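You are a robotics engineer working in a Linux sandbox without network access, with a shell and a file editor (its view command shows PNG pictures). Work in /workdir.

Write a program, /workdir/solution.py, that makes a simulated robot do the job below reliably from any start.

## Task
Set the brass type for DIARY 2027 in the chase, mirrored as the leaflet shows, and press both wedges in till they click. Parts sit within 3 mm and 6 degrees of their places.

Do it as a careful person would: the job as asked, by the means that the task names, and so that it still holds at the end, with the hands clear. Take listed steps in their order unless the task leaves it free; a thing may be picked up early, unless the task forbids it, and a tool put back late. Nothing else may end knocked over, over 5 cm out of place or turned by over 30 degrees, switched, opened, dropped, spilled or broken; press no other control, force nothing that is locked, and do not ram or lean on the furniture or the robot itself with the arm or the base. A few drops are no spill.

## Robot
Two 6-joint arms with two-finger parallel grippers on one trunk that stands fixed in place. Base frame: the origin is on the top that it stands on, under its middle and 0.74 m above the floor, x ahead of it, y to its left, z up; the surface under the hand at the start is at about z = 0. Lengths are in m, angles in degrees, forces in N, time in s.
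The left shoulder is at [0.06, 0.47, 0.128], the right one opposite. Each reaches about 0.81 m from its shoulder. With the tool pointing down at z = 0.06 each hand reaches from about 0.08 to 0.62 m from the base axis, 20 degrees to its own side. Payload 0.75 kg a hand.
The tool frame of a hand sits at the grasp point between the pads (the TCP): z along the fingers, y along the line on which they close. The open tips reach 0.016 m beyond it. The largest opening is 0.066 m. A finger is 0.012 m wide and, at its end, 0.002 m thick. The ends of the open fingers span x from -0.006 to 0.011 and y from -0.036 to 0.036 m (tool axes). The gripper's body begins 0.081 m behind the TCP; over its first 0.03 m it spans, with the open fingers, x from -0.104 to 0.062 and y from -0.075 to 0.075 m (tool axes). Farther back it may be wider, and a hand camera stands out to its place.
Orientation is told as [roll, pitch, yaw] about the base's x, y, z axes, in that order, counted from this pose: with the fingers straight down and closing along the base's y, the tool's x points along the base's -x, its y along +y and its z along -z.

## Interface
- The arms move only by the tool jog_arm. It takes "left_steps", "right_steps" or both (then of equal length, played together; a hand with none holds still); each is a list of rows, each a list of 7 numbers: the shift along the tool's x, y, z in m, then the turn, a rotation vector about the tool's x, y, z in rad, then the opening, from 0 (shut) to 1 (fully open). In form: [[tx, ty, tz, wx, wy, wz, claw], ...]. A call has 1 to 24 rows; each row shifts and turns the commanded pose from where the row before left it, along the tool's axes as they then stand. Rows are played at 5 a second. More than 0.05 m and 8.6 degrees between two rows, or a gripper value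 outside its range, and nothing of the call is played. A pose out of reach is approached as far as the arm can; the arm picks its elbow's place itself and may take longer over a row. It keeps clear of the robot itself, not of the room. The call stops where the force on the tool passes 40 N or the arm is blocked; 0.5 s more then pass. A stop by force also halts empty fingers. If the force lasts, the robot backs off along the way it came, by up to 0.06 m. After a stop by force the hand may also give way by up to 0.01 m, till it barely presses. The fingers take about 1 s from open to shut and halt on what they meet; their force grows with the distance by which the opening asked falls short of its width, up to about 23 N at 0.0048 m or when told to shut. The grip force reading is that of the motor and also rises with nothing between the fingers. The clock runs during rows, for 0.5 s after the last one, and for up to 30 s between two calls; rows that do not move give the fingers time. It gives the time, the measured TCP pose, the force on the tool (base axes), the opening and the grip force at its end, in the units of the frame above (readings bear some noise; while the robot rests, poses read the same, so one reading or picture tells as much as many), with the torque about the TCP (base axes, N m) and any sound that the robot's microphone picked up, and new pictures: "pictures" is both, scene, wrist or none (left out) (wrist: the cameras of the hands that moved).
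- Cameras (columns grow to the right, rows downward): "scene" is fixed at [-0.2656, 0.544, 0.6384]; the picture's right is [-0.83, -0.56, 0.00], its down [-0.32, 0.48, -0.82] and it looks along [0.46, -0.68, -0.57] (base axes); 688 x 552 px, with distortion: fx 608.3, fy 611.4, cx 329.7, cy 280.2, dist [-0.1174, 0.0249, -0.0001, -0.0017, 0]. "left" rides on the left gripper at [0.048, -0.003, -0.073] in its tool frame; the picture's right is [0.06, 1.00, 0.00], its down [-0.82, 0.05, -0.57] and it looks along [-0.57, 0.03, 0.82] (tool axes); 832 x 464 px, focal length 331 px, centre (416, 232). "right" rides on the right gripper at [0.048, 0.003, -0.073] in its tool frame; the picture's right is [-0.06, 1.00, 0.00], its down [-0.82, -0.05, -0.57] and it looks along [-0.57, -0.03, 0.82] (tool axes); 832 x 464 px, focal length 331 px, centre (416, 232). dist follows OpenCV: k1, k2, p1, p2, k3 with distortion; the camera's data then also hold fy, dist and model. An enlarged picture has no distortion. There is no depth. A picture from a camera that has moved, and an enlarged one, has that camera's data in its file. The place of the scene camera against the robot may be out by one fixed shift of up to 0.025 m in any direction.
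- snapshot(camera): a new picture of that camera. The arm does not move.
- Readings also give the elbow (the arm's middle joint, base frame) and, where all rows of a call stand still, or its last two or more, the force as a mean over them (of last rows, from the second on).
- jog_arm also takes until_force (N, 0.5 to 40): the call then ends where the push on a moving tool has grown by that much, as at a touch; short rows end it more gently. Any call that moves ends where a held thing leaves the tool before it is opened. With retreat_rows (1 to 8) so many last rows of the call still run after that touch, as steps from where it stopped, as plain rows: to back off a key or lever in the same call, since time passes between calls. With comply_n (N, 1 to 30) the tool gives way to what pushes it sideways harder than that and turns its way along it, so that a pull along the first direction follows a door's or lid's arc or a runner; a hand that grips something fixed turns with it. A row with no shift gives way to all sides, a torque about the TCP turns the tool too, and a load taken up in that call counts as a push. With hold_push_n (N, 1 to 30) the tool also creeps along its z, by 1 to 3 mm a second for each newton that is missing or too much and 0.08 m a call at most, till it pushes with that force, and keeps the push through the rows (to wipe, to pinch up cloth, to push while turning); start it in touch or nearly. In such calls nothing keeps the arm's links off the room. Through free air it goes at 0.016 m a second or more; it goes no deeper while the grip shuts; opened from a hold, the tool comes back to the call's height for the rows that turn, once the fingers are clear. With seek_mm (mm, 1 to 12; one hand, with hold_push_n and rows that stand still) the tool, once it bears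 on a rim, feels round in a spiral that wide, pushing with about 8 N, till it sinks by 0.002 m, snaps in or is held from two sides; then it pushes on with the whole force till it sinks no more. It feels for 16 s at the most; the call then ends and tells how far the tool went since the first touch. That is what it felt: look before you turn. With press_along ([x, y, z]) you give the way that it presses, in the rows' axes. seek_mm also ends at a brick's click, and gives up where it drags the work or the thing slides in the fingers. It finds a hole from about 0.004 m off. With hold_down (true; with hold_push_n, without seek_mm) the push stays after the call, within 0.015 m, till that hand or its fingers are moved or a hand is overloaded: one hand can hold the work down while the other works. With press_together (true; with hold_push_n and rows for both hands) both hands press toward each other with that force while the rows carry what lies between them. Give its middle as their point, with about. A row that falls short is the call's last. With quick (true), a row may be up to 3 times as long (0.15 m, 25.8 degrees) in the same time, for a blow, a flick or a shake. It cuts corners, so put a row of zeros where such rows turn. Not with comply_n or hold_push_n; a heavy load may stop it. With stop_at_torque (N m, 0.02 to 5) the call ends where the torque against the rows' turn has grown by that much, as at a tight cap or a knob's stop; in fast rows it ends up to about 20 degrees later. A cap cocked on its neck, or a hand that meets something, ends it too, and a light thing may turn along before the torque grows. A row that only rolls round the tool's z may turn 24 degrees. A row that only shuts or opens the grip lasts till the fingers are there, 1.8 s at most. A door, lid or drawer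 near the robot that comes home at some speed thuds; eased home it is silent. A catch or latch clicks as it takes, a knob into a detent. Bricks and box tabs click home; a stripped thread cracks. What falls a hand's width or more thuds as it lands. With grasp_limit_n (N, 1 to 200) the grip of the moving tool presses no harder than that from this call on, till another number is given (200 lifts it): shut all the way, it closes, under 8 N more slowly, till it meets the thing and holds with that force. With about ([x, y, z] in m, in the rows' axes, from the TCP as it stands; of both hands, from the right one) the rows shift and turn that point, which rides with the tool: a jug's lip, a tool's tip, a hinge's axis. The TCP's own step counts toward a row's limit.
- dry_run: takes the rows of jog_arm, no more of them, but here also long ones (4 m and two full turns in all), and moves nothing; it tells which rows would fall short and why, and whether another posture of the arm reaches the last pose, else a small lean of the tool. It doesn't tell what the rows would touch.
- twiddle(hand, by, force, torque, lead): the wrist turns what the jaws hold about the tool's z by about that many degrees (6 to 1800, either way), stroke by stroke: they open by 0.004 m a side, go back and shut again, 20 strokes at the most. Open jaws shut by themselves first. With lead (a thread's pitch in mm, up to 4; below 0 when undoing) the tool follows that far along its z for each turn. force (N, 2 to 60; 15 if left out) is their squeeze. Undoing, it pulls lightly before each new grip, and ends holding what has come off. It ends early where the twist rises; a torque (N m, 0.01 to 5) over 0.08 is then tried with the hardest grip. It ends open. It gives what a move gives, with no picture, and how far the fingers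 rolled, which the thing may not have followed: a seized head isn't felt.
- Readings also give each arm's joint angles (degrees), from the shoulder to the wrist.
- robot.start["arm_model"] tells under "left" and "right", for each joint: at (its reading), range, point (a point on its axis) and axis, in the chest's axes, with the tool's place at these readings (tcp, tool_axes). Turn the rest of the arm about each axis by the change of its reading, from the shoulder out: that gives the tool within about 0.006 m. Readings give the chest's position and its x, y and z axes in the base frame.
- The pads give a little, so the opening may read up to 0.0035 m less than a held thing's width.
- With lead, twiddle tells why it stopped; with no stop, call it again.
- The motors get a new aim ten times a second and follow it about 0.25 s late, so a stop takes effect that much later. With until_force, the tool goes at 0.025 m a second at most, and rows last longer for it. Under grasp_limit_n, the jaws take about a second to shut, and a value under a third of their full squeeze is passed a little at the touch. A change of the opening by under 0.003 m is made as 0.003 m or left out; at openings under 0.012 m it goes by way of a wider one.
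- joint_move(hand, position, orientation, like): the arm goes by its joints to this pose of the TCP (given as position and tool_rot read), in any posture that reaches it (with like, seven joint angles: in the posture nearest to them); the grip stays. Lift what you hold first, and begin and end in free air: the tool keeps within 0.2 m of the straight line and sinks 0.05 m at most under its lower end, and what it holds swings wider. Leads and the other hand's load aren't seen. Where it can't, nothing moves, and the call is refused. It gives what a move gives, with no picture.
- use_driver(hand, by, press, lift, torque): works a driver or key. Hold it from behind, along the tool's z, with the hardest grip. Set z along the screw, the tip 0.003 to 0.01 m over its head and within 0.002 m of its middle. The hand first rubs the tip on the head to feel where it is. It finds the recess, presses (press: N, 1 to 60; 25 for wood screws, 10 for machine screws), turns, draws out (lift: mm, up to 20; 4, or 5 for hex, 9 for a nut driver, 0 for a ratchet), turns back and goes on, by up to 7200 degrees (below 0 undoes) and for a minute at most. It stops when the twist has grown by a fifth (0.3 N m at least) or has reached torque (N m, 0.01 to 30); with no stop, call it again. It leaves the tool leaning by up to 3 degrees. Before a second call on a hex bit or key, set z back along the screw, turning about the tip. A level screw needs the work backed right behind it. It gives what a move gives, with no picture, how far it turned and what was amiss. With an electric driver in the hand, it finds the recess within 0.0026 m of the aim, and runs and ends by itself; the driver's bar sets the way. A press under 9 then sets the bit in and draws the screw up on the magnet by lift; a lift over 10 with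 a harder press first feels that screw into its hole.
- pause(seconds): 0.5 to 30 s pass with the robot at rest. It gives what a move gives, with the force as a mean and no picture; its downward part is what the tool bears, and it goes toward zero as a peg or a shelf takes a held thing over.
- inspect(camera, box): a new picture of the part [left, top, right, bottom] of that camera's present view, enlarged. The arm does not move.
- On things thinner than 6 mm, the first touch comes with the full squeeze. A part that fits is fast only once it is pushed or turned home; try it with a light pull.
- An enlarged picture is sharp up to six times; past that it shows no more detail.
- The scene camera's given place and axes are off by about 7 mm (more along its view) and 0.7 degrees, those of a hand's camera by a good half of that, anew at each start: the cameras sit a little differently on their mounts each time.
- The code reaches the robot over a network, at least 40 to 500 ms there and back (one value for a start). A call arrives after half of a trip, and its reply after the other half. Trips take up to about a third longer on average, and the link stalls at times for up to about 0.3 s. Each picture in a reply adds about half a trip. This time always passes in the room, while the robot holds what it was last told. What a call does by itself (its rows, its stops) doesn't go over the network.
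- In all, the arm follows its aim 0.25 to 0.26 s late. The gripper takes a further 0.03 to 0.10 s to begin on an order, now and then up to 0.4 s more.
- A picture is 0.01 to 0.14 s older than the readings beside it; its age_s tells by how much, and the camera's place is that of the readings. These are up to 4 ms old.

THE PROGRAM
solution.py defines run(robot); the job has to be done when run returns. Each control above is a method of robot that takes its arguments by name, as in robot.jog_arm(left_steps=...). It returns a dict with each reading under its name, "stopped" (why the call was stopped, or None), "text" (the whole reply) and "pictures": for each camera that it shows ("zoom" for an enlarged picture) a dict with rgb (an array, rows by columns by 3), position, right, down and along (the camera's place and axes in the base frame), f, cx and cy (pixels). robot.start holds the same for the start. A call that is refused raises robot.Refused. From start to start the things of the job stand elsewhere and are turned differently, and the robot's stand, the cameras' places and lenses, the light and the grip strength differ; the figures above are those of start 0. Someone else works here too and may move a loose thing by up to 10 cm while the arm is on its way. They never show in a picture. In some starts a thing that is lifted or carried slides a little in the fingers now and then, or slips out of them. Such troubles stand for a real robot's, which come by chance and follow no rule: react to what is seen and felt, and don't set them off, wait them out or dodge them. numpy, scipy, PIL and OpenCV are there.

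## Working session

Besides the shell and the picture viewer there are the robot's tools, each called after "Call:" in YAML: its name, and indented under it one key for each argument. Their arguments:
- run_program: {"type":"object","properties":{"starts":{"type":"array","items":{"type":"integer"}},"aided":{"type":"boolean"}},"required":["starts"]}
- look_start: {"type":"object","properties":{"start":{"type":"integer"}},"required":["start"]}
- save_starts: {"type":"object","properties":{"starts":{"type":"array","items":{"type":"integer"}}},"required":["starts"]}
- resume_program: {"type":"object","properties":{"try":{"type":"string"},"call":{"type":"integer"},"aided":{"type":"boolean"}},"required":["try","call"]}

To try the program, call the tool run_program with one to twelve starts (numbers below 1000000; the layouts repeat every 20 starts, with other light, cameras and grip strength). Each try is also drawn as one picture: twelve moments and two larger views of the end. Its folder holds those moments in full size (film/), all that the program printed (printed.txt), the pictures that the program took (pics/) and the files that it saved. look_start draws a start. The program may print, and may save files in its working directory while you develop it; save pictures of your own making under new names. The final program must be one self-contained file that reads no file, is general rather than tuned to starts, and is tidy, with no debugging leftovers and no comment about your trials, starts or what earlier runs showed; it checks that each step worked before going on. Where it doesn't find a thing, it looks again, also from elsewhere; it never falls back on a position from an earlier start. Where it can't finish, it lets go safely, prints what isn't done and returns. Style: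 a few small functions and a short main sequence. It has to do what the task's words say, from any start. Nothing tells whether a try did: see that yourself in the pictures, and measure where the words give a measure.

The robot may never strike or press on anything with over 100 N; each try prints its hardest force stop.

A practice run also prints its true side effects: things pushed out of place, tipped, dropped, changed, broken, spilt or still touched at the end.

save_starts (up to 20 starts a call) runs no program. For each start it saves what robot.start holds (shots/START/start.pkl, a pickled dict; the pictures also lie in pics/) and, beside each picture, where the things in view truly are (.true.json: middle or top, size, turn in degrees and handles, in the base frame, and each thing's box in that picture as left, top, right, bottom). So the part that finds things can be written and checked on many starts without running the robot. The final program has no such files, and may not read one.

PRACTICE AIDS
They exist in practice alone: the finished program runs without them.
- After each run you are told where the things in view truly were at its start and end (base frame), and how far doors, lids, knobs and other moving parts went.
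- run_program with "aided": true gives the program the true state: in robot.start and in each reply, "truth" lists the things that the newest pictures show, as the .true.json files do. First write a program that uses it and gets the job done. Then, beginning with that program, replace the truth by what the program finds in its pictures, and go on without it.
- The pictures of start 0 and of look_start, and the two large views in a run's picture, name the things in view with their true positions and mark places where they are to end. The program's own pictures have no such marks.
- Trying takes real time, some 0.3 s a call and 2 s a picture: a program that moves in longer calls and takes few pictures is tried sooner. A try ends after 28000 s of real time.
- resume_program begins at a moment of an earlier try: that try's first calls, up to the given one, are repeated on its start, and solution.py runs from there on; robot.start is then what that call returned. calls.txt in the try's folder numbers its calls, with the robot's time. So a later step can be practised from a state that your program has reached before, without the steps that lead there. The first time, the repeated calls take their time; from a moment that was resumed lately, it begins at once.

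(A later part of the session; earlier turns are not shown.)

```bash
cd /workdir && cat parts/62_plan_view.py parts/64_pieces.py parts/70_bench.py
```

```text
# ---------------------------------------------------------------- trays, leaflet and wall

CELL = 2 * MM
CHART = np.dstack(np.meshgrid(np.arange(-0.1, 0.84, CELL), np.arange(-0.66, 0.66, CELL), indexing="ij"))


def from_above(view, image, grid, height):
    """Lays an image of a view on a grid at some height; also tells where the view covers the grid."""
    points = apply(inverse(view.camera), np.dstack([grid, np.full(grid.shape[:2], height)]))
    pixels = np.clip(view.pixel(points), -9, 9999)
    seen = sample(cv2.erode(view.free, np.ones((5, 5)), borderValue=0), pixels, cv2.INTER_NEAREST) > 0
    return sample(image, pixels), seen & (points[..., 2] > 0)


def chart(views, measure, height):
    """The mean over all views of a measure, laid on the table."""
    total, count = np.zeros((2,) + CHART.shape[:2])
    for view in views:
        values, seen = from_above(view, measure(view).astype(np.float32), CHART, height)
        total += values * seen
        count += seen
    return total / np.maximum(count, 1)


def spot_trays(views):
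    wood = chart(views, lambda view: (view.redness > 0.2) & (view.yellowness < view.redness + 0.25), 10 * MM) > 0.5
    wood = cv2.morphologyEx(wood.astype(np.uint8), cv2.MORPH_CLOSE, np.ones((5, 5)))
    solid = cv2.morphologyEx(wood, cv2.MORPH_OPEN, np.ones((15, 15)))
    patches = [oblong(CHART[cells[:, 1], cells[:, 0]]) for cells in blobs(solid, 4000)]
    return [shift(*middle) @ turn(Z, yaw) for middle, long, short, yaw in patches
            if abs(long - 0.25) < 0.04 and abs(short - 0.15) < 0.03]


def spot_leaflet(views):
    """Finds the leaflet's lower edge: the nearest long line where grey shade gives way to paper."""
    grey = chart(views, lambda view: view.grey, 0)
    rise = np.gradient(chart(views, lambda view: view.log[..., 1], 0), axis=0)
    edge = np.clip(cv2.dilate(rise, np.ones((3, 1))) / 0.06, 0, 1) * cv2.erode(grey, np.ones((7, 1)))
    lines = []
    for slope in np.arange(-0.26, 0.26, 0.005):
        shear = np.array([[1, 0, 0], [slope, 1, -slope * CHART.shape[1] / 2]])
        support = cv2.blur(cv2.warpAffine(edge, shear, CHART.shape[1::-1]), (int(0.42 / CELL), 1))
        for row in np.flatnonzero((support.max(1) > 0.5) & (CHART[:, 0, 0] > 0.36)):
            x, y = CHART[row, support[row].argmax()]
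            lines.append((support[row].max(), x - slope * y, y, slope))
    if not lines:
        return None
    best = max(lines)[0]
    nearest = min(x for support, x, _, _ in lines if support > 0.8 * best)
    _, x, y, slope = max(line for line in lines if line[1] < nearest + 8 * MM)
    return shift(x, y) @ turn(Z, np.arctan(slope))


def spot_wall(views):
    """How far ahead the grey table gives way to the wall."""
    coloured = chart(views, lambda view: ~view.grey, 0) > 0.8
    beyond = (coloured.sum(1) * CELL > 0.4) & (CHART[:, 0, 0] > 0.62)
    return CHART[beyond.argmax() if beyond.any() else -1, 0, 0]


# ---------------------------------------------------------------- spotting the loose pieces

PATCH = np.dstack(np.meshgrid(*[np.linspace(-16, 16, 41) * MM] * 2))


def standardised(image):
    return unit((image - image.mean()).ravel())


@functools.lru_cache
def face_templates():
    """Each face at each heading, about its centre of area: names, poses of the type, and images."""
    entries = []
    for name, yaw in itertools.product(FACES, np.radians(range(0, 360, 10))):
        image = np.zeros((205, 205), np.float32)
        rings = [points * MM @ spin(2, yaw)[:2, :2].T for points in SHAPES[name].rings]
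        cv2.fillPoly(image, [np.int32(np.rint(points / (0.16 * MM) + 102)) for points in rings], 1)
        image = cv2.GaussianBlur(cv2.resize(image, (41, 41), interpolation=cv2.INTER_AREA), (0, 0), 0.9)
        centre = np.average(PATCH, (0, 1), np.dstack([image] * 2))
        image = sample(image, (PATCH + centre) / (0.8 * MM) + 20)
        entries.append((name, shift(*-centre) @ turn(Z, yaw), standardised(image)))
    return [np.array(column) for column in zip(*entries)]


def read_face(view, pixels, height):
    """Names the face that shines in a patch of brass: gives the likeness, the name and the type's pose."""
    shine = np.zeros(view.free.shape, np.float32)
    green = view.smooth[pixels[:, 1], pixels[:, 0], 1]
    shine[pixels[:, 1], pixels[:, 0]] = weights = np.maximum(green - 0.42 * green.max(), 0)
    centre = np.average(view.on_plane(pixels, height), 0, weights)
    names, places, images = face_templates()
    face, _ = from_above(view, shine, PATCH + centre[:2], height)
    likeness = images @ standardised(cv2.GaussianBlur(face, (0, 0), 0.6))
    best = likeness.argmax()
    return likeness[best], str(names[best]), shift(*centre - 11.5 * MM * Z) @ places[best]


def patches(bench, view, mask, height):
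    """The whole patches of a mask that have the size of a piece, with their middles on the bench."""
    gap = int(view.f / view.camera[2, 3] * 4 * MM) | 1
    inner = cv2.erode(view.free, np.ones((5, 5)), borderValue=0)
    for pixels in blobs(cv2.morphologyEx(mask.astype(np.uint8), cv2.MORPH_CLOSE, np.ones((gap, gap))), 4 * gap ** 2):
        floor = bench.floor(view.on_plane(pixels.mean(0), height))
        middle, long, short, _ = oblong(view.on_plane(pixels, floor + height))
        spot = np.r_[middle, floor + height]
        if (inner[pixels[:, 1], pixels[:, 0]].all() and 14 * MM < long < 65 * MM and short > 7 * MM
                and unit(view.camera[:3, 3] - spot)[2] > 0.6 and bench.open_ground(spot)):
            yield pixels, spot


def piece_at(name, place, merit):
    return SimpleNamespace(name=name, pose=place, merit=merit, known=False, short=0.0)


def alike(name, a, b, angle=15 * DEG):
    return any(gap_between(a @ twin, b)[1] < angle for twin in SHAPES[name].twins)


@functools.lru_cache
def postures(name):
    """The ways in which a piece can rest on the origin, in steps of 30 degrees."""
    sides = [np.eye(4)] + [turn(axis, angle * DEG) for axis, angle in ((Y, 90), (Y, -90), (X, 90), (X, -90), (X, 180))]
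    found = []
    for side, yaw in itertools.product(sides, range(0, 360, 30)):
        place = shift(z=np.abs(side[2, :3]) @ SHAPES[name].half) @ turn(Z, yaw * DEG) @ side
        if not any(alike(name, place, other) for other in found):
            found.append(place)
    return np.array(found)


def best_match(view, name, guesses):
    fits = [fit_shape(view, SHAPES[name], inverse(view.camera) @ guess, 6 * MM,
                      doubt(view, 8 * MM, 4 * MM, 5 * DEG, 10 * DEG)) for guess in guesses]
    best = max(fits, key=lambda fit: fit.score)
    return piece_at(name, view.camera @ best.pose, best.score)


def spot_wedges(bench, view):
    wedges = [best_match(view, "wedge", shift(*spot - 8 * MM * Z) @ postures("wedge"))
              for _, spot in patches(bench, view, view.red, 8 * MM)]
    return [wedge for wedge in wedges if wedge.merit > 0.33]


def read_patches(bench, view, mask):
    for pixels, spot in patches(bench, view, mask, 12 * MM):
        likeness, name, place = read_face(view, pixels, spot[2] + 11 * MM)
        yield piece_at(name, place, likeness) if likeness > 0.8 else piece_at("brass", shift(*spot), likeness / 2)


def spot_types(bench, view):
    """Types by name, and other brass. Two that touch make one patch, so a listed type is looked for in it first."""
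    named = [piece for piece in read_patches(bench, view, view.brass) if piece.name in FACES]
    rest, stayed = np.uint8(view.brass), []
    for piece in bench.loose:
        if (piece.name in FACES and piece.pose[2, 2] > 0.9 and view.shows(piece.pose[:3, 3], 15 * MM)
                and not any(together(piece, other) for other in named)):
            found, half = best_match(view, piece.name, [piece.pose]), SHAPES[piece.name].half + 1.5 * MM
            note("   stayed", view.number, piece.name, round(found.merit, 2))
            if found.merit > 0.36:
                view.fill(rest, apply(inverse(view.camera) @ found.pose, corners(-half, half)), 0)
                stayed.append(piece_at(piece.name, found.pose, 0.8))
    return stayed + list(read_patches(bench, view, rest))


def quad_likeness(view):
    """High where grey is surrounded by edges of two directions."""
    slope = np.dstack(np.gradient(cv2.GaussianBlur(view.log[..., 1], (0, 0), 0.8)))
    size = norm(slope, axis=2, keepdims=True)
    a, b = np.moveaxis(unit(slope) * size ** 2 / (size ** 2 + 0.012 ** 2), 2, 0)
    width = view.f / view.camera[2, 3] * 11 * MM
    aa, bb, ab = [cv2.GaussianBlur(product, (0, 0), width) for product in (a * a, b * b, a * b)]
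    plain = view.grey & (view.smooth[..., 1] > 55) & (size[..., 0] < 0.015)
    return (aa + bb - np.hypot(aa - bb, 2 * ab)) * cv2.GaussianBlur(np.float32(plain), (0, 0), width / 2)


def grey_on_top(view, place):
    spots = place[:3, 3] + [(x, y, 10 * MM) for x, y in PATCH[12:29:2, 12:29:2].reshape(-1, 2)]
    pixels = view.pixel(apply(inverse(view.camera), spots))[None]
    free = sample(view.free, pixels, cv2.INTER_NEAREST) > 0
    return sample(np.float32(view.grey), pixels)[free].sum() >= 0.8 * free.sum()


def spot_quads(bench, views, others):
    """Places where the outline of the quad fits, the likeliest first."""
    likeness = chart(views, quad_likeness, 14 * MM)
    peaks = np.argwhere((likeness > 0.01) & (likeness == cv2.dilate(likeness, np.ones((11, 11)))))
    spots = [np.r_[CHART[tuple(peak)], 0] for peak in sorted(peaks, key=lambda peak: -likeness[tuple(peak)])]
    spots = [spot + Z * (bench.floor(spot) + 10 * MM) for spot in spots
             if bench.open_ground(spot) and all(norm(spot[:2] - piece.pose[:2, 3]) > 25 * MM for piece in others)]
    quads = []
    for spot in spots[:12]:
        view = min(views, key=lambda view: norm(view.camera[:3, 3] - spot) - view.shows(spot, 20 * MM))
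        quad = best_match(view, "quad", [shift(*spot) @ turn(Z, yaw * DEG) for yaw in range(0, 90, 18)])
        if quad.merit > 0.25 and grey_on_top(view, quad.pose) and bench.open_ground(quad.pose[:3, 3]):
            quads.append(quad)
    return distinct(quads)


def together(a, b):
    return norm(a.pose[:2, 3] - b.pose[:2, 3]) < 17 * MM


def distinct(pieces):
    """Keeps the best of the sightings at each place."""
    kept = []
    for piece in sorted(pieces, key=lambda piece: -piece.merit):
        if not any(together(piece, other) for other in kept):
            kept.append(piece)
    return kept


# ---------------------------------------------------------------- looking round the bench

class Bench:
    """The two arms and what is known of the things before them."""

    def __init__(self, robot):
        self.robot, self.arms = robot, [Arm(robot, "left"), Arm(robot, "right")]
        self.chase, self.busy, self.staggers = None, None, itertools.cycle((0, 0.04, -0.03))
        self.loose, self.placed, self.trays, self.squeezes = [], [], [], []
        self.dropped, self.shaken, self.tackled = set(), set(), []
        self.unseen = [block(np.eye(4), [1, 1, 0.035])]
        self.leaflet, self.wall = leaflet_blocks(shift(0.44), 0.45), 0.68

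    def clicks(self):
        return sum(arm.clicks for arm in self.arms)

    def blocks(self, without=None):
        return self.solids(without) + base_margins()

    def solids(self, without=None):
        blocks = fixtures() + self.unseen + self.leaflet + [block(shift(self.wall + 0.1), [0.105, 1, 1])]
        blocks += [item for tray in self.trays for item in tray_blocks(tray)]
        if self.chase is not None:
            blocks += chase_blocks(self.chase)
        return blocks + self.pieces(without)

    def pieces(self, without=None):
        """Boxes round the pieces; the poses of those that are set count from the chase."""
        return [block(frame @ piece.pose, SHAPES[piece.name].half)
                for frame, group in ((np.eye(4), self.loose), (self.chase, self.placed))
                for piece in group if piece is not without]

    def row(self, line):
        return [piece for piece in self.placed if piece.pose[1, 3] * line > 0]

    def on_chase(self, spot):
        return np.all(np.abs(apply(inverse(self.chase), spot)[:2]) < CHASE_HALF[:2])

    def floor(self, spot):
        """The height of what a piece at this spot would rest on."""
        for piece in self.placed:
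            half, offset = SHAPES[piece.name].half, apply(inverse(self.chase @ piece.pose), spot)
            if offset[2] > half[2] and np.all(np.abs(offset[:2]) < half[:2]):
                return spot[2] - offset[2] + half[2]
        if self.on_chase(spot):
            x, y = np.abs(apply(inverse(self.chase), spot)[:2])
            return self.chase[2, 3] + (SLOT_FLOOR if x < SLOT_END and abs(y - SLOT_SIDE) < 7 * MM else RIM)
        inside = any(np.all(np.abs(apply(inverse(tray), spot)[:2]) < [0.125, 0.075]) for tray in self.trays)
        return 8 * MM * inside

    def room(self, spots, without=None):
        """How far spots on the table or in a tray are from anything that stands up from there."""
        standing = [item for item in self.blocks(without) if item.pose[2, 3] + item.half[2] + item.radius > 10 * MM]
        return distances(np.c_[spots[:, :2], np.full(len(spots), 10 * MM)], 0, standing, 0.1)

    def open_ground(self, spot):
        """Tells whether a loose piece could lie at a spot; on the chase it can only after a drop."""
        taken = [block(self.chase, [*CHASE_HALF[:2], 0.1])]
        if self.dropped:
            taken = [block(self.chase @ shift(y=42 * MM), [28 * MM, 0, 24 * MM])]
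            taken += [block(self.chase @ piece.pose, SHAPES[piece.name].half - 3 * MM) for piece in self.placed]
        gap = distances(np.array([[*spot[:2], max(spot[2], 15 * MM)]]), 0, fixtures()[1:] + self.leaflet + taken)[0]
        return -0.1 < spot[0] < self.wall - 35 * MM and abs(spot[1]) < 0.65 and gap > 5 * MM

    def travel(self, arm, joints):
        """Takes an arm to joint angles through free air, with the other arm out of its way."""
        if self.busy not in (None, arm):
            self.park(self.busy)
        self.busy = arm
        if not arm.synced:
            arm.sync()
        for aim in route(arm, joints, self.blocks()):
            arm.sweep(aim, 1.0 if arm.held else 1.4)

    def park(self, arm):
        self.travel(arm, arm.solve(pose(DOWN, [0.28, 0.46 * arm.side, 0.2])))
        self.busy = None


def chase_blocks(chase):
    bars = [block(chase @ shift((x0 + x1) / 2, (y0 + y1) / 2), [(x1 - x0) / 2, (y1 - y0) / 2, RIM])
            for x0, x1, y0, y1 in CHASE_BARS]
    return bars + [block(chase, CHASE_HALF)]


def leaflet_blocks(foot, half_width=0.215):
    """The leaflet leans back from its lower edge, which runs along the y axis of `foot`."""
    return [block(foot @ turn(Y, 27 * DEG) @ shift(0.045, 0, 0.15), [0.05, half_width, 0.155]),
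            block(foot @ shift(0.18, 0, 0.05), [0.1, half_width, 0.05])]


def tray_blocks(tray):
    rims = [block(tray @ shift(x, y, 7 * MM), half) for sign in (1, -1)
            for x, y, half in ((sign * 0.122, 0, [4 * MM, 0.075, 7 * MM]), (0, sign * 0.072, [0.125, 4 * MM, 7 * MM]))]
    return rims + [block(tray @ shift(z=4 * MM), [0.125, 0.075, 4 * MM])]


def viewpoints(bench, arm, target, distance, yaws=range(0, 360, 15), rolls=range(-30, 31, 10)):
    """Joint angles from which an arm can look at a target, and how slanting each look is."""
    yaw, roll, pitch = np.radians(list(itertools.product(yaws, rolls, range(-30, 50, 7)))).T
    grips = arm.aimed(target, distance, spin(2, yaw) @ spin(0, roll) @ spin(1, pitch) @ DOWN)
    joints = arm.solve(grips)
    slant = np.arccos(unit((grips @ arm.mount)[:, :3, 3] - target)[:, 2])
    keep = (arm.spare(joints) > 2 * DEG) & (slant < 48 * DEG)
    if keep.any():
        keep[keep] = clearance(arm, joints[keep], bench.blocks()) > 12 * MM
    return joints[keep], slant[keep]


def overview(bench, arm, target, distance=0.4):
    """A wide picture of a band of the table, or None where the arm can't get one."""
    joints, slant = viewpoints(bench, arm, np.array(target), distance, yaws=[0])
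    if len(joints):
        bench.travel(arm, joints[np.argmin(slant)])
        return arm.look(1.6)


def first_sighting(bench, arm):
    spots = [(x, y * arm.side, 0.02) for y in (0.06, 0.3) for x in (0.24, 0.15, 0.33, 0.42, 0.06, 0.51)]
    for spot in ([] if bench.chase is None else [bench.chase[:3, 3]]) + spots:
        view = overview(bench, arm, spot, 0.35)
        fit = view and spot_chase(view)
        if fit:
            return view, fit
    raise Trouble(f"the {arm.name} hand's camera does not find the chase")


def level(place):
    return shift(*place[:2, 3]) @ turn(Z, heading(place))


def tour_chase(bench, arm):
    """Looks at the chase from many postures, refining the arm's calibration on the way."""
    sightings = [first_sighting(bench, arm)]
    views = [sightings[0][0]]
    bench.chase = level(views[0].camera @ sightings[0][1].pose)
    for distance in itertools.islice(itertools.cycle((0.27, 0.21, 0.24)), 14):
        joints, slant = viewpoints(bench, arm, apply(bench.chase, [0, 0.015, 0.02]), distance)
        novelty = np.min([norm((joints - view.joints) * [1, 1.5, 1.5, 1.5, 1.5, 0.5], axis=1) for view in views], 0)
        bench.travel(arm, joints[np.argmax(novelty - 1.2 * slant ** 2 - 0.12 * norm(joints - arm.joints, axis=1))])
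        views.append(arm.look(1.6))
        if len(views) in (2, 5):
            locate_fingers(arm, views)
        fit = spot_chase(views[-1])
        if fit:
            sightings.append((views[-1], fit))
            bench.chase, errors = solve_offsets([arm], sightings, bench.chase)
            if (errors < 4).sum() >= 7:
                return [sighting for sighting, error in zip(sightings, errors) if error < 8]
    raise Trouble(f"the {arm.name} arm's views of the chase do not agree")


def calibrate(bench):
    bench.park(bench.arms[1])
    sightings = [sighting for arm in bench.arms for sighting in tour_chase(bench, arm)]
    bench.chase, errors = solve_offsets(bench.arms, sightings, bench.chase)
    note("calibrated", np.round(errors, 1))
    if np.percentile(errors, 70) > 6:
        raise Trouble("the two arms' views of the chase do not agree")


def survey_views(bench, distance=0.4, across=(0.27,), along=(0.03, 0.14, 0.25, 0.36, 0.47, 0.58)):
    """Wide pictures of the table, band by band; the bands lie differently from one search to the next."""
    arms, along = sorted(bench.arms, key=lambda arm: arm is not bench.busy), np.add(along, next(bench.staggers))
    views = [overview(bench, arm, (x, y * arm.side, 0.015), distance) for arm in arms for y in across for x in along]
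    return [view for view in views if view]


def take_stock(bench, views):
    """Renews the list of loose pieces where the views show the table."""
    fresh = distinct(piece for view in views for piece in spot_wedges(bench, view) + spot_types(bench, view))
    unseen = [piece for piece in bench.loose
              if piece.name == "quad" or not any(view.shows(piece.pose[:3, 3], 22 * MM) for view in views)]
    bench.loose = fresh + [piece for piece in unseen if not any(together(piece, other) for other in fresh)]


def survey(bench, for_quad=True, **pattern):
    views = survey_views(bench, **pattern)
    if bench.unseen:
        foot = spot_leaflet(views)
        bench.leaflet = bench.leaflet if foot is None else leaflet_blocks(foot)
        bench.trays, bench.wall, bench.unseen = spot_trays(views), spot_wall(views), []
    take_stock(bench, views)
    if for_quad:
        bench.loose += spot_quads(bench, views, bench.loose)[:3]
```

```bash
cd /workdir && cat parts/72_examine.py parts/80_plan.py parts/90_main.py
```

```text
# ---------------------------------------------------------------- examining a piece

QUAD_EVIDENCE = 7


def occluders(view, blocks):
    return [(inverse(view.camera) @ item.pose, -item.half, item.half) for item in blocks]


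def surroundings(bench, view, piece):
    """The boxes that may hide parts of a piece: its neighbours and the bars of the chase."""
    near = [item for item in bench.pieces(piece) + chase_blocks(bench.chase)
            if norm(item.pose[:3, 3] - piece.pose[:3, 3]) < 0.08]
    return occluders(view, [block(item.pose, item.half - 0.7 * MM) for item in near])


def laid_flat(bench, view, name, place):
    """Two poses in which a piece rests on one of its sides, with its middle or its top at the same pixel."""
    axis = np.abs(place[2, :3]).argmax()
    up, half = place[:3, axis] * np.sign(place[2, axis]), SHAPES[name].half[axis]
    for rise in (0, half):
        pixel = view.pixel(apply(inverse(view.camera), place[:3, 3] + rise * up))
        spot = view.on_plane(pixel, bench.floor(place[:3, 3]) + half + rise)
        yield pose(rotation_of(np.cross(up, Z)) @ place[:3, :3], spot - rise * Z)


def may_lean(bench, place):
    """Tells whether anything stands near enough to a piece to prop it up."""
    itself = min(bench.loose, key=lambda piece: gap_between(piece.pose, place)[0], default=None)
    return bench.room(place[None, :3, 3], itself)[0] < 19 * MM


def fit_piece(bench, view, name, guess, boxes):
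    """Fits a piece as resting flat, or as leaning on something where that is clearly better."""
    shape, to_camera = SHAPES[name], inverse(view.camera)
    loosely = doubt(view, 10 * MM, 4 * MM, 10 * DEG, 12 * DEG)
    resting = doubt(view, 4 * MM, 2 * MM, 0.5 * DEG, 10 * DEG)
    free = fit_shape(view, shape, to_camera @ guess, 11 * MM, loosely, boxes, 120)
    flat = max((fit_shape(view, shape, to_camera @ place, 3 * MM, resting, boxes)
                for place in laid_flat(bench, view, name, view.camera @ free.pose)), key=lambda fit: fit.score)
    better = flat.score < 0.88 * free.score and flat.score * flat.seen < free.score * free.seen
    fit = free if better and may_lean(bench, view.camera @ free.pose) else flat
    found = piece_at(name, view.camera @ fit.pose, fit.score)
    found.evidence = (fit.score - 0.2) * fit.seen * (1 if fit is flat else 0.85)
    if name in FACES:
        relief = np.concatenate([np.linspace(a, b, 6) for a, b in ring(shape.rings[0])])
        pixels = view.pixel(apply(fit.pose, np.c_[relief, np.full(len(relief), 10.8)] * MM))[None]
        redness, yellowness = sample(view.redness, pixels), sample(view.yellowness, pixels)
        found.evidence += 15 * np.mean((redness < 0.24) & (yellowness - redness > 0.25))
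    if name == "quad" and not grey_on_top(view, found.pose):
        found.merit = found.evidence = 0
    return found


def polish(bench, view, piece, boxes, rounds=8):
    """Fits a piece again and again from slightly shaken poses, and keeps the best."""
    rng = np.random.default_rng(0)
    best = fit_piece(bench, view, piece.name, piece.pose, boxes)
    for _ in range(rounds):
        guess = nudge(best.pose, rng.normal(0, [3 * MM, 3 * MM, 3 * MM, 10 * DEG, 10 * DEG, 6 * DEG]))
        best = max(best, fit_piece(bench, view, piece.name, guess, boxes), key=lambda fit: fit.evidence)
    return best


def home_in(bench, view, quad):
    """Searches round a guess at the quad's place, since from afar a rim or shadow beside it can be taken for it."""
    spots = [quad.pose[:3, 3] + [x, y, 0] for x, y in itertools.product(np.linspace(-32, 32, 6) * MM, repeat=2)]
    guesses = [shift(*spot[:2], bench.floor(spot + Z) + 10 * MM) @ turn(Z, yaw * DEG)
               for spot in spots for yaw in (0, 22, 45, 68)]
    best = max((fit_piece(bench, view, "quad", guess, ()) for guess in guesses), key=lambda fit: fit.evidence)
    if best.evidence > QUAD_EVIDENCE:
        quad.pose = best.pose
        bench.loose = [piece for piece in bench.loose if piece is quad or not together(piece, quad)]


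def believable(found):
    """Less of a fit will do for a type that lies on its side, whose face hardly shows."""
    return found.merit > (0.17 if found.name in FACES and found.pose[2, 2] < 0.7 else 0.26)


def approach(bench, spot, earlier=()):
    """Brings a camera close to a spot, from another side than the earlier views; gives its arm, or None."""
    options = []
    for arm, distance in itertools.product(bench.arms, (0.19, 0.26)):
        joints, slant = viewpoints(bench, arm, spot, distance, range(0, 360, 30), (-20, 0, 20))
        sights = unit((arm.grip(joints) @ arm.mount)[:, :3, 3] - spot)
        novelty = np.min([norm(sights - unit(view.camera[:3, 3] - spot), axis=1) for view in earlier] or [0], 0)
        costs = (np.abs(slant - 0.3) - 2 * novelty + 4 * distance + 0.05 * norm(joints - arm.joints, axis=1)
                 + norm(spot - arm.shoulder) + 0.1 * (arm is not bench.busy))
        options += [(cost, arm, angles) for cost, angles in zip(costs, joints)]
    if not options:
        return None
    _, arm, joints = min(options, key=lambda option: option[0])
    bench.travel(arm, joints)
    return arm


def close_up(arm, spot, width=0.13):
    ahead = apply(inverse(arm.grip() @ arm.mount), spot)
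    zoom = np.clip(arm.frame[0] * ahead[2] / arm.focal / width, 2, 6)
    return arm.look(zoom, ahead[:2] / ahead[2] * arm.focal + arm.frame / 2)


def leaders(rivals, totals):
    """The few best rivals that differ from one another, and their evidence."""
    order = np.argsort(-totals)
    order = [k for n, k in enumerate(order)
             if not any(alike(rivals[k].name, rivals[k].pose, rivals[j].pose, 30 * DEG) for j in order[:n])]
    return [rivals[k] for k in order[:5]], totals[order[:5]]


def examine(bench, arm, piece, name):
    """Tells whether a piece is the one named, and if so measures its pose, looking from more sides while in doubt."""
    spot = piece.pose[:3, 3]
    views = [close_up(arm, spot)]
    tilts = [np.eye(4)]
    if may_lean(bench, piece.pose):
        tilts += [shift(z=5 * MM) @ turn(axis, 25 * DEG) for axis in (X, -X, Y, -Y)]
    guesses = [piece.pose] if piece.name in FACES else [shift(*spot[:2], bench.floor(spot)) @ tilt @ posture
                                                        for tilt in tilts for posture in postures(name)]
    boxes = surroundings(bench, views[0], piece)
    rivals = [fit_piece(bench, views[0], name, guess, boxes) for guess in guesses]
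    rivals, totals = leaders(rivals, np.array([rival.evidence for rival in rivals]))
    totals[:] = 0
    while True:
        fits = [polish(bench, views[-1], rival, boxes) for rival in rivals]
        rivals = [max(fit, rival, key=lambda one: one.evidence) for fit, rival in zip(fits, rivals)]
        rivals, totals = leaders(rivals, totals + [fit.evidence for fit in fits])
        note("   examine", name, views[-1].number, np.round(totals, 1), np.round([r.merit for r in rivals],2), show(rivals[0].pose))
        faint = totals[0] < len(views) * (QUAD_EVIDENCE if name == "quad" else 3)
        if len(rivals) == 1 or totals[0] - totals[1] > 4 or faint or len(views) == 4:
            break
        views.append(close_up(approach(bench, spot, views) or arm, spot))
        boxes = surroundings(bench, views[-1], piece)
    best = rivals[0]
    doubtful = name == "quad" and (faint or best.merit < 0.42)
    if doubtful or not (believable(best) and bench.open_ground(best.pose[:3, 3])):
        return False
    piece.name, piece.pose = name, best.pose
    return True


# ---------------------------------------------------------------- choosing a grip

HOVER, POISED, PLAY = 45 * MM, 15 * MM, 13 * MM
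Move = collections.namedtuple("Move", "arm grip play seat stop")


@functools.lru_cache
def grips_for(name):
    """Grips in a piece's frame: across each pair of its sides, coming from all round."""
    tips = shift(z={"quad": 4.5, "wedge": 5}.get(name, 3.5) * MM)
    across = [tips @ turn(Z, yaw * DEG) for yaw in (0, 90, 180, 270)] + [turn(X, 90 * DEG), turn(X, -90 * DEG)]
    return np.array([frame @ turn(Y, lean * DEG) @ pose(DOWN) for frame in across for lean in range(0, 360, 5)])


def span(name, grip):
    return round(2 * np.abs(grip[:3, 1]) @ SHAPES[name].half, 4)


def stations(grips):
    """Where the hand has to be for a grip: backed off from it, at it, and above it."""
    return np.array([grips @ shift(z=-HOVER), grips, shift(z=HOVER) @ grips])


def effort(arm, grips):
    """Prices grips in the base frame by their lean and by the nearness of joint limits."""
    lean = np.arccos(np.clip(-grips[..., 2, 2], -1, 1))
    costs = np.full(lean.shape, np.inf)
    sane = (lean < 58 * DEG) & (np.abs(grips[..., 2, 1]) < 0.55) & (grips[..., 2, :] @ [-0.108, 0, -0.096, 1] > 0)
    spare = arm.spare(arm.solve(stations(grips[sane]))).min(0)
    costs[sane] = np.where(spare > 2 * DEG, (lean[sane] / (30 * DEG)) ** 2 + 2 * np.exp(-spare / (6 * DEG)), np.inf)
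    return costs


def hazard(arm, grip, opening, blocks):
    ends = stations(grip)
    grips = np.r_[ends, (ends[::2] + 2 * grip) / 3, (2 * ends[::2] + grip) / 3]
    gap = min(hand_clearance(grips, opening, blocks).min(), forearm_clearance(arm, arm.solve(ends), blocks).min())
    return 2 * np.exp(-gap / (2 * MM)) if gap > 0.7 * MM else np.inf


def prices(bench, name, place, blocks=None, wanted=True, play=PLAY):
    """The cost, for each arm, of each grip on a piece in some pose; with blocks, what is in the way counts too."""
    grips = grips_for(name)
    costs = np.where(wanted, [effort(arm, place @ grips) for arm in bench.arms], np.inf)
    for side, k in np.argwhere(np.isfinite(costs)) if blocks else ():
        costs[side, k] += hazard(bench.arms[side], place @ grips[k], span(name, grips[k]) + play, blocks)
    return costs


def taking_prices(bench, piece, play):
    """Prices the grips on a piece where it lies; close to an arm's base, the robot is asked what it allows."""
    lowest = piece.pose[2, 3] - np.abs(piece.pose[2, :3]) @ SHAPES[piece.name].half
    place = shift(z=max(bench.floor(piece.pose[:3, 3]) - lowest, 0)) @ piece.pose
    costs = prices(bench, piece.name, place, bench.blocks(piece), play=play)
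    if np.isinf(costs).all():
        costs = prices(bench, piece.name, place, bench.solids(piece), play=play)
        for side, k in np.argwhere(np.isfinite(costs)):
            grip = grips_for(piece.name)[k]
            if not bench.arms[side].allowed(stations(place @ grip), span(piece.name, grip) + play):
                costs[side, k] = np.inf
    return costs


def blindness(arm, grips):
    """Prices grips in the chase's frame by how little of the chase the hand's camera sees past the fingers."""
    cameras, edges = inverse(grips @ arm.mount), SHAPES["chase"].edges
    x, y, z = np.moveaxis(edges[:, :3] @ np.swapaxes(cameras[:, :3, :3], 1, 2) + cameras[:, None, :3, 3], -1, 0)
    return 6 * np.exp(-((np.abs(x) < 0.6 * z) & (-0.62 * z < y) & (y < -0.15 * z)).sum(1) / 12)


def free_spots(bench, piece):
    """Points on the table or in a tray that are well away from everything but this piece."""
    spots = np.array([(x, y, 0) for x in np.arange(0.1, 0.48, 0.025) for y in np.arange(-0.36, 0.37, 0.025)
                      if np.hypot(x, y) > 0.15])
    room = np.minimum(bench.room(spots, piece), 50 * MM)
    chosen = []
    for spot in spots[np.argsort(0.02 * norm(spots - bench.chase[:3, 3], axis=1) - room)[:(room > 26 * MM).sum()]]:
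        if all(norm(spot - other) > 0.045 for other in chosen):
            chosen.append(spot)
    return [spot + Z * bench.floor(spot) for spot in chosen]


def free_places(bench, piece):
    """Poses to set a piece down in: the handiest way up, as it lies now, or any way if it is upside down."""
    up = piece.pose[2, :3]
    steady = [posture @ twin for posture in postures(piece.name) for twin in SHAPES[piece.name].twins
              if (abs(posture[2, 0]) if piece.name == "wedge" else posture[2, 2]) > 0.9
              or (posture @ twin)[2, :3] @ up > 0.9 or up[2] < -0.7]
    return [shift(*spot) @ posture for spot in free_spots(bench, piece) for posture in steady]


def cost_to_go(setting, stops):
    """For each arm and grip, the cost of reaching the seat with it: at once, or by up to two more stops."""
    for _ in range(2):
        setting = np.minimum(setting, (20 + stops + (stops + setting).min((1, 2), keepdims=True)).min(0))
    return setting


def plan(bench, piece, seat, play, regrasp_cost):
    """Gives an arm, a grip, and either the seat or a pose on the table from which the seat is easier to reach."""
    name, grips, blocks = piece.name, grips_for(piece.name), bench.blocks(piece)
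    seats = [seat @ twin for twin in SHAPES[name].twins]
    taking = taking_prices(bench, piece, play)
    setting = np.array([prices(bench, name, bench.chase @ one, blocks, np.abs(grips[:, 1, 1]) > 0.9)
                        + [blindness(arm, shift(z=POISED) @ one @ grips) for arm in bench.arms] for one in seats])
    twin, side, k = np.unravel_index(np.argmin(taking + setting), setting.shape)
    best = (taking + setting).min(), Move(bench.arms[side], grips[k], play, seat=seats[twin], stop=None)
    if best[0] < regrasp_cost:
        return best[1]
    places = free_places(bench, piece)
    rough = np.array([prices(bench, name, place) for place in places])
    onward = cost_to_go(setting.min(0), rough)

    def total(place, here):
        detour = regrasp_cost + 2 * norm(place[:3, 3] - bench.chase[:3, 3])
        return detour + (taking + here).min() + (here + onward).min()

    for cost, place, here in sorted(zip(map(total, places, rough), places, rough), key=lambda option: option[0])[:150]:
        if cost + 1 >= best[0]:
            break
        here = prices(bench, name, place, blocks, np.isfinite(taking) | (here + onward < (here + onward).min() + 25))
        side, k = np.unravel_index(np.argmin(taking + here), here.shape)
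        if total(place, here) < best[0]:
            best = total(place, here), Move(bench.arms[side], grips[k], play, seat=None, stop=place)
    return best[1] if best[0] < np.inf else None


# ---------------------------------------------------------------- the job

def candidates(bench, name, tried):
    """The loose pieces that may be the one named, the likeliest first."""
    named = sorted((piece for piece in bench.loose if piece.name == name), key=lambda piece: -piece.merit)
    unread = [piece for piece in bench.loose if piece.name == "brass" and name in FACES]
    return [piece for piece in named + unread if not any(together(piece, other) for other in tried)]


def find(bench, name):
    """Gives a loose piece of this name, just measured; looks round again for one that is not where it was."""
    for piece in bench.loose:
        if piece.known and piece.name == name:
            piece.known = False
            return piece
    if name in bench.dropped:
        clear_chase(bench, name)
    tried = []
    closer = dict(distance=0.33, across=(0.12, 0.44), along=np.arange(-0.05, 0.7, 0.1))
    for pattern in (None, dict(across=(0.27,)), closer):
        if pattern:
            survey(bench, name == "quad", **pattern)
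        while candidates(bench, name, tried):
            guess = candidates(bench, name, tried)[0]
            arm = approach(bench, guess.pose[:3, 3])
            if arm:
                view = arm.look(1.6)
                take_stock(bench, [view])
                if name == "quad":
                    home_in(bench, view, guess)
            for piece in candidates(bench, name, tried):
                if arm and together(piece, guess) and examine(bench, arm, piece, name):
                    bench.loose = [other for other in bench.loose if other is piece or not other.name == name == "quad"]
                    return piece
            tried.append(guess)
            bench.loose = [piece for piece in bench.loose if piece is not guess or name != "quad"]
    raise Trouble(f"the {name} can't be found")


def look_round(bench):
    """Lists what lies on the table; the grey quad is hard to tell from afar, so it is made sure of at once."""
    survey(bench)
    with contextlib.suppress(Trouble):
        find(bench, "quad")


def next_seat(bench, name, line):
    """Where a piece belongs, in the chase's frame, and how far its neighbour stands short of its own seat."""
    half, row = SHAPES[name].half, bench.row(line)
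    end = SLOT_END - sum(2 * SHAPES[piece.name].half[0] for piece in row)
    x = 0.3 * MM - SLOT_END + half[0] if name == "wedge" else end - half[0]
    return shift(x, line, SLOT_FLOOR + half[2]), row[-1].short if row else 0


def keeps_failing(bench, piece):
    """Counts the attempts at a piece in one pose; at every third it had better be moved first."""
    earlier = sum(together(piece, other) and alike(piece.name, piece.pose, other.pose) for other in bench.tackled)
    bench.tackled.append(piece_at(piece.name, piece.pose, 0))
    return earlier % 3 == 2


def set_piece(bench, name, line):
    """Brings a piece to its seat, by way of the table where no one grip serves for both."""
    seat, room = next_seat(bench, name, line)
    for regrasp_cost in (2.7, 5, 8, 12):
        piece = find(bench, name)
        move = plan(bench, piece, seat, PLAY, regrasp_cost) or plan(bench, piece, seat, PLAY / 2, regrasp_cost)
        if not move or keeps_failing(bench, piece):
            fish_out(bench, piece)
            continue
        if line in bench.shaken and not bench.on_chase(piece.pose[:3, 3]):
            bench.shaken.remove(line)
            if bench.row(line):
                close_line(bench, line)
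        note(name, move.arm.name, show(piece.pose), "stop" if move.seat is None else "seat", np.round((piece.pose @ move.grip)[:3, 2], 2), round(move.arm.reply["time_s"]))
        pick(bench, move.arm, piece, move.grip, move.play)
        if move.seat is not None:
            return insert(bench, move.arm, move.seat, room)
        put_down(bench, move.arm, move.stop)
    raise Trouble(f"no grip brings the {name} to its seat")


def free_hand(bench):
    """Lifts the working hand clear and puts back what it holds, or notes where that has fallen."""
    arm = bench.busy
    if not arm.synced:
        arm.sync()
    spot = arm.grip()[:3, 3]
    if spot[2] < 60 * MM:
        arm.slide(shift(z=HOVER) @ arm.grip(), free=False)
    if arm.held and norm(spot - bench.chase[:3, 3]) < 0.16:
        bench.shaken = set(LINES)
    if arm.held and holding(arm):
        put_down(bench, arm, arm.held.pose)
    elif arm.held:
        bench.loose.append(piece_at(arm.held.name, shift(*spot[:2], bench.floor(spot) + 12 * MM), 2))
        bench.dropped.add(arm.held.name)
        arm.held = None
    arm.open(FULL_OPENING)


def find_chase_again(bench, arm):
    view = bench.chase is not None and overview(bench, arm, bench.chase[:3, 3], 0.3)
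    if not (view and see_chase(bench, arm, view, 3 * MM)):
        view, fit = first_sighting(bench, arm)
        bench.chase = level(view.camera @ fit.pose)


def persist(bench, step, *details):
    """Does a step; after a trouble it frees the hand, finds the chase again and starts the step afresh.

    A ValueError counts as a trouble too: it comes from a search for the best of no options.
    """
    for attempt in range(7):
        try:
            if attempt and bench.busy:
                free_hand(bench)
                find_chase_again(bench, bench.busy)
            return step(bench, *details)
        except (Trouble, ValueError) as trouble:
            note("TROUBLE", trouble, round(bench.arms[0].reply["time_s"]), round(bench.arms[1].reply["time_s"]))
            print("Trouble:", trouble)
    raise Trouble("the same step went wrong too often")


def withdraw(bench):
    with contextlib.suppress(Trouble):
        free_hand(bench)
    with contextlib.suppress(Trouble):
        bench.park(bench.busy)


def run(robot):
    bench = Bench(robot)
    todo = [("find the chase", calibrate), ("look round the table", look_round)]
    todo += [(f"set the {name}", set_piece, name, line) for line, names in LINES.items() for name in names]
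    for which, line in zip(("upper", "lower"), LINES):
        todo += [(f"set the {which} wedge", set_piece, "wedge", line), (f"press the {which} wedge", lock)]
    try:
        while todo:
            persist(bench, *todo[0][1:])
            todo.pop(0)
    except Trouble:
        print("Not done:", ", ".join(step[0] for step in todo))
    if bench.busy:
        withdraw(bench)
```

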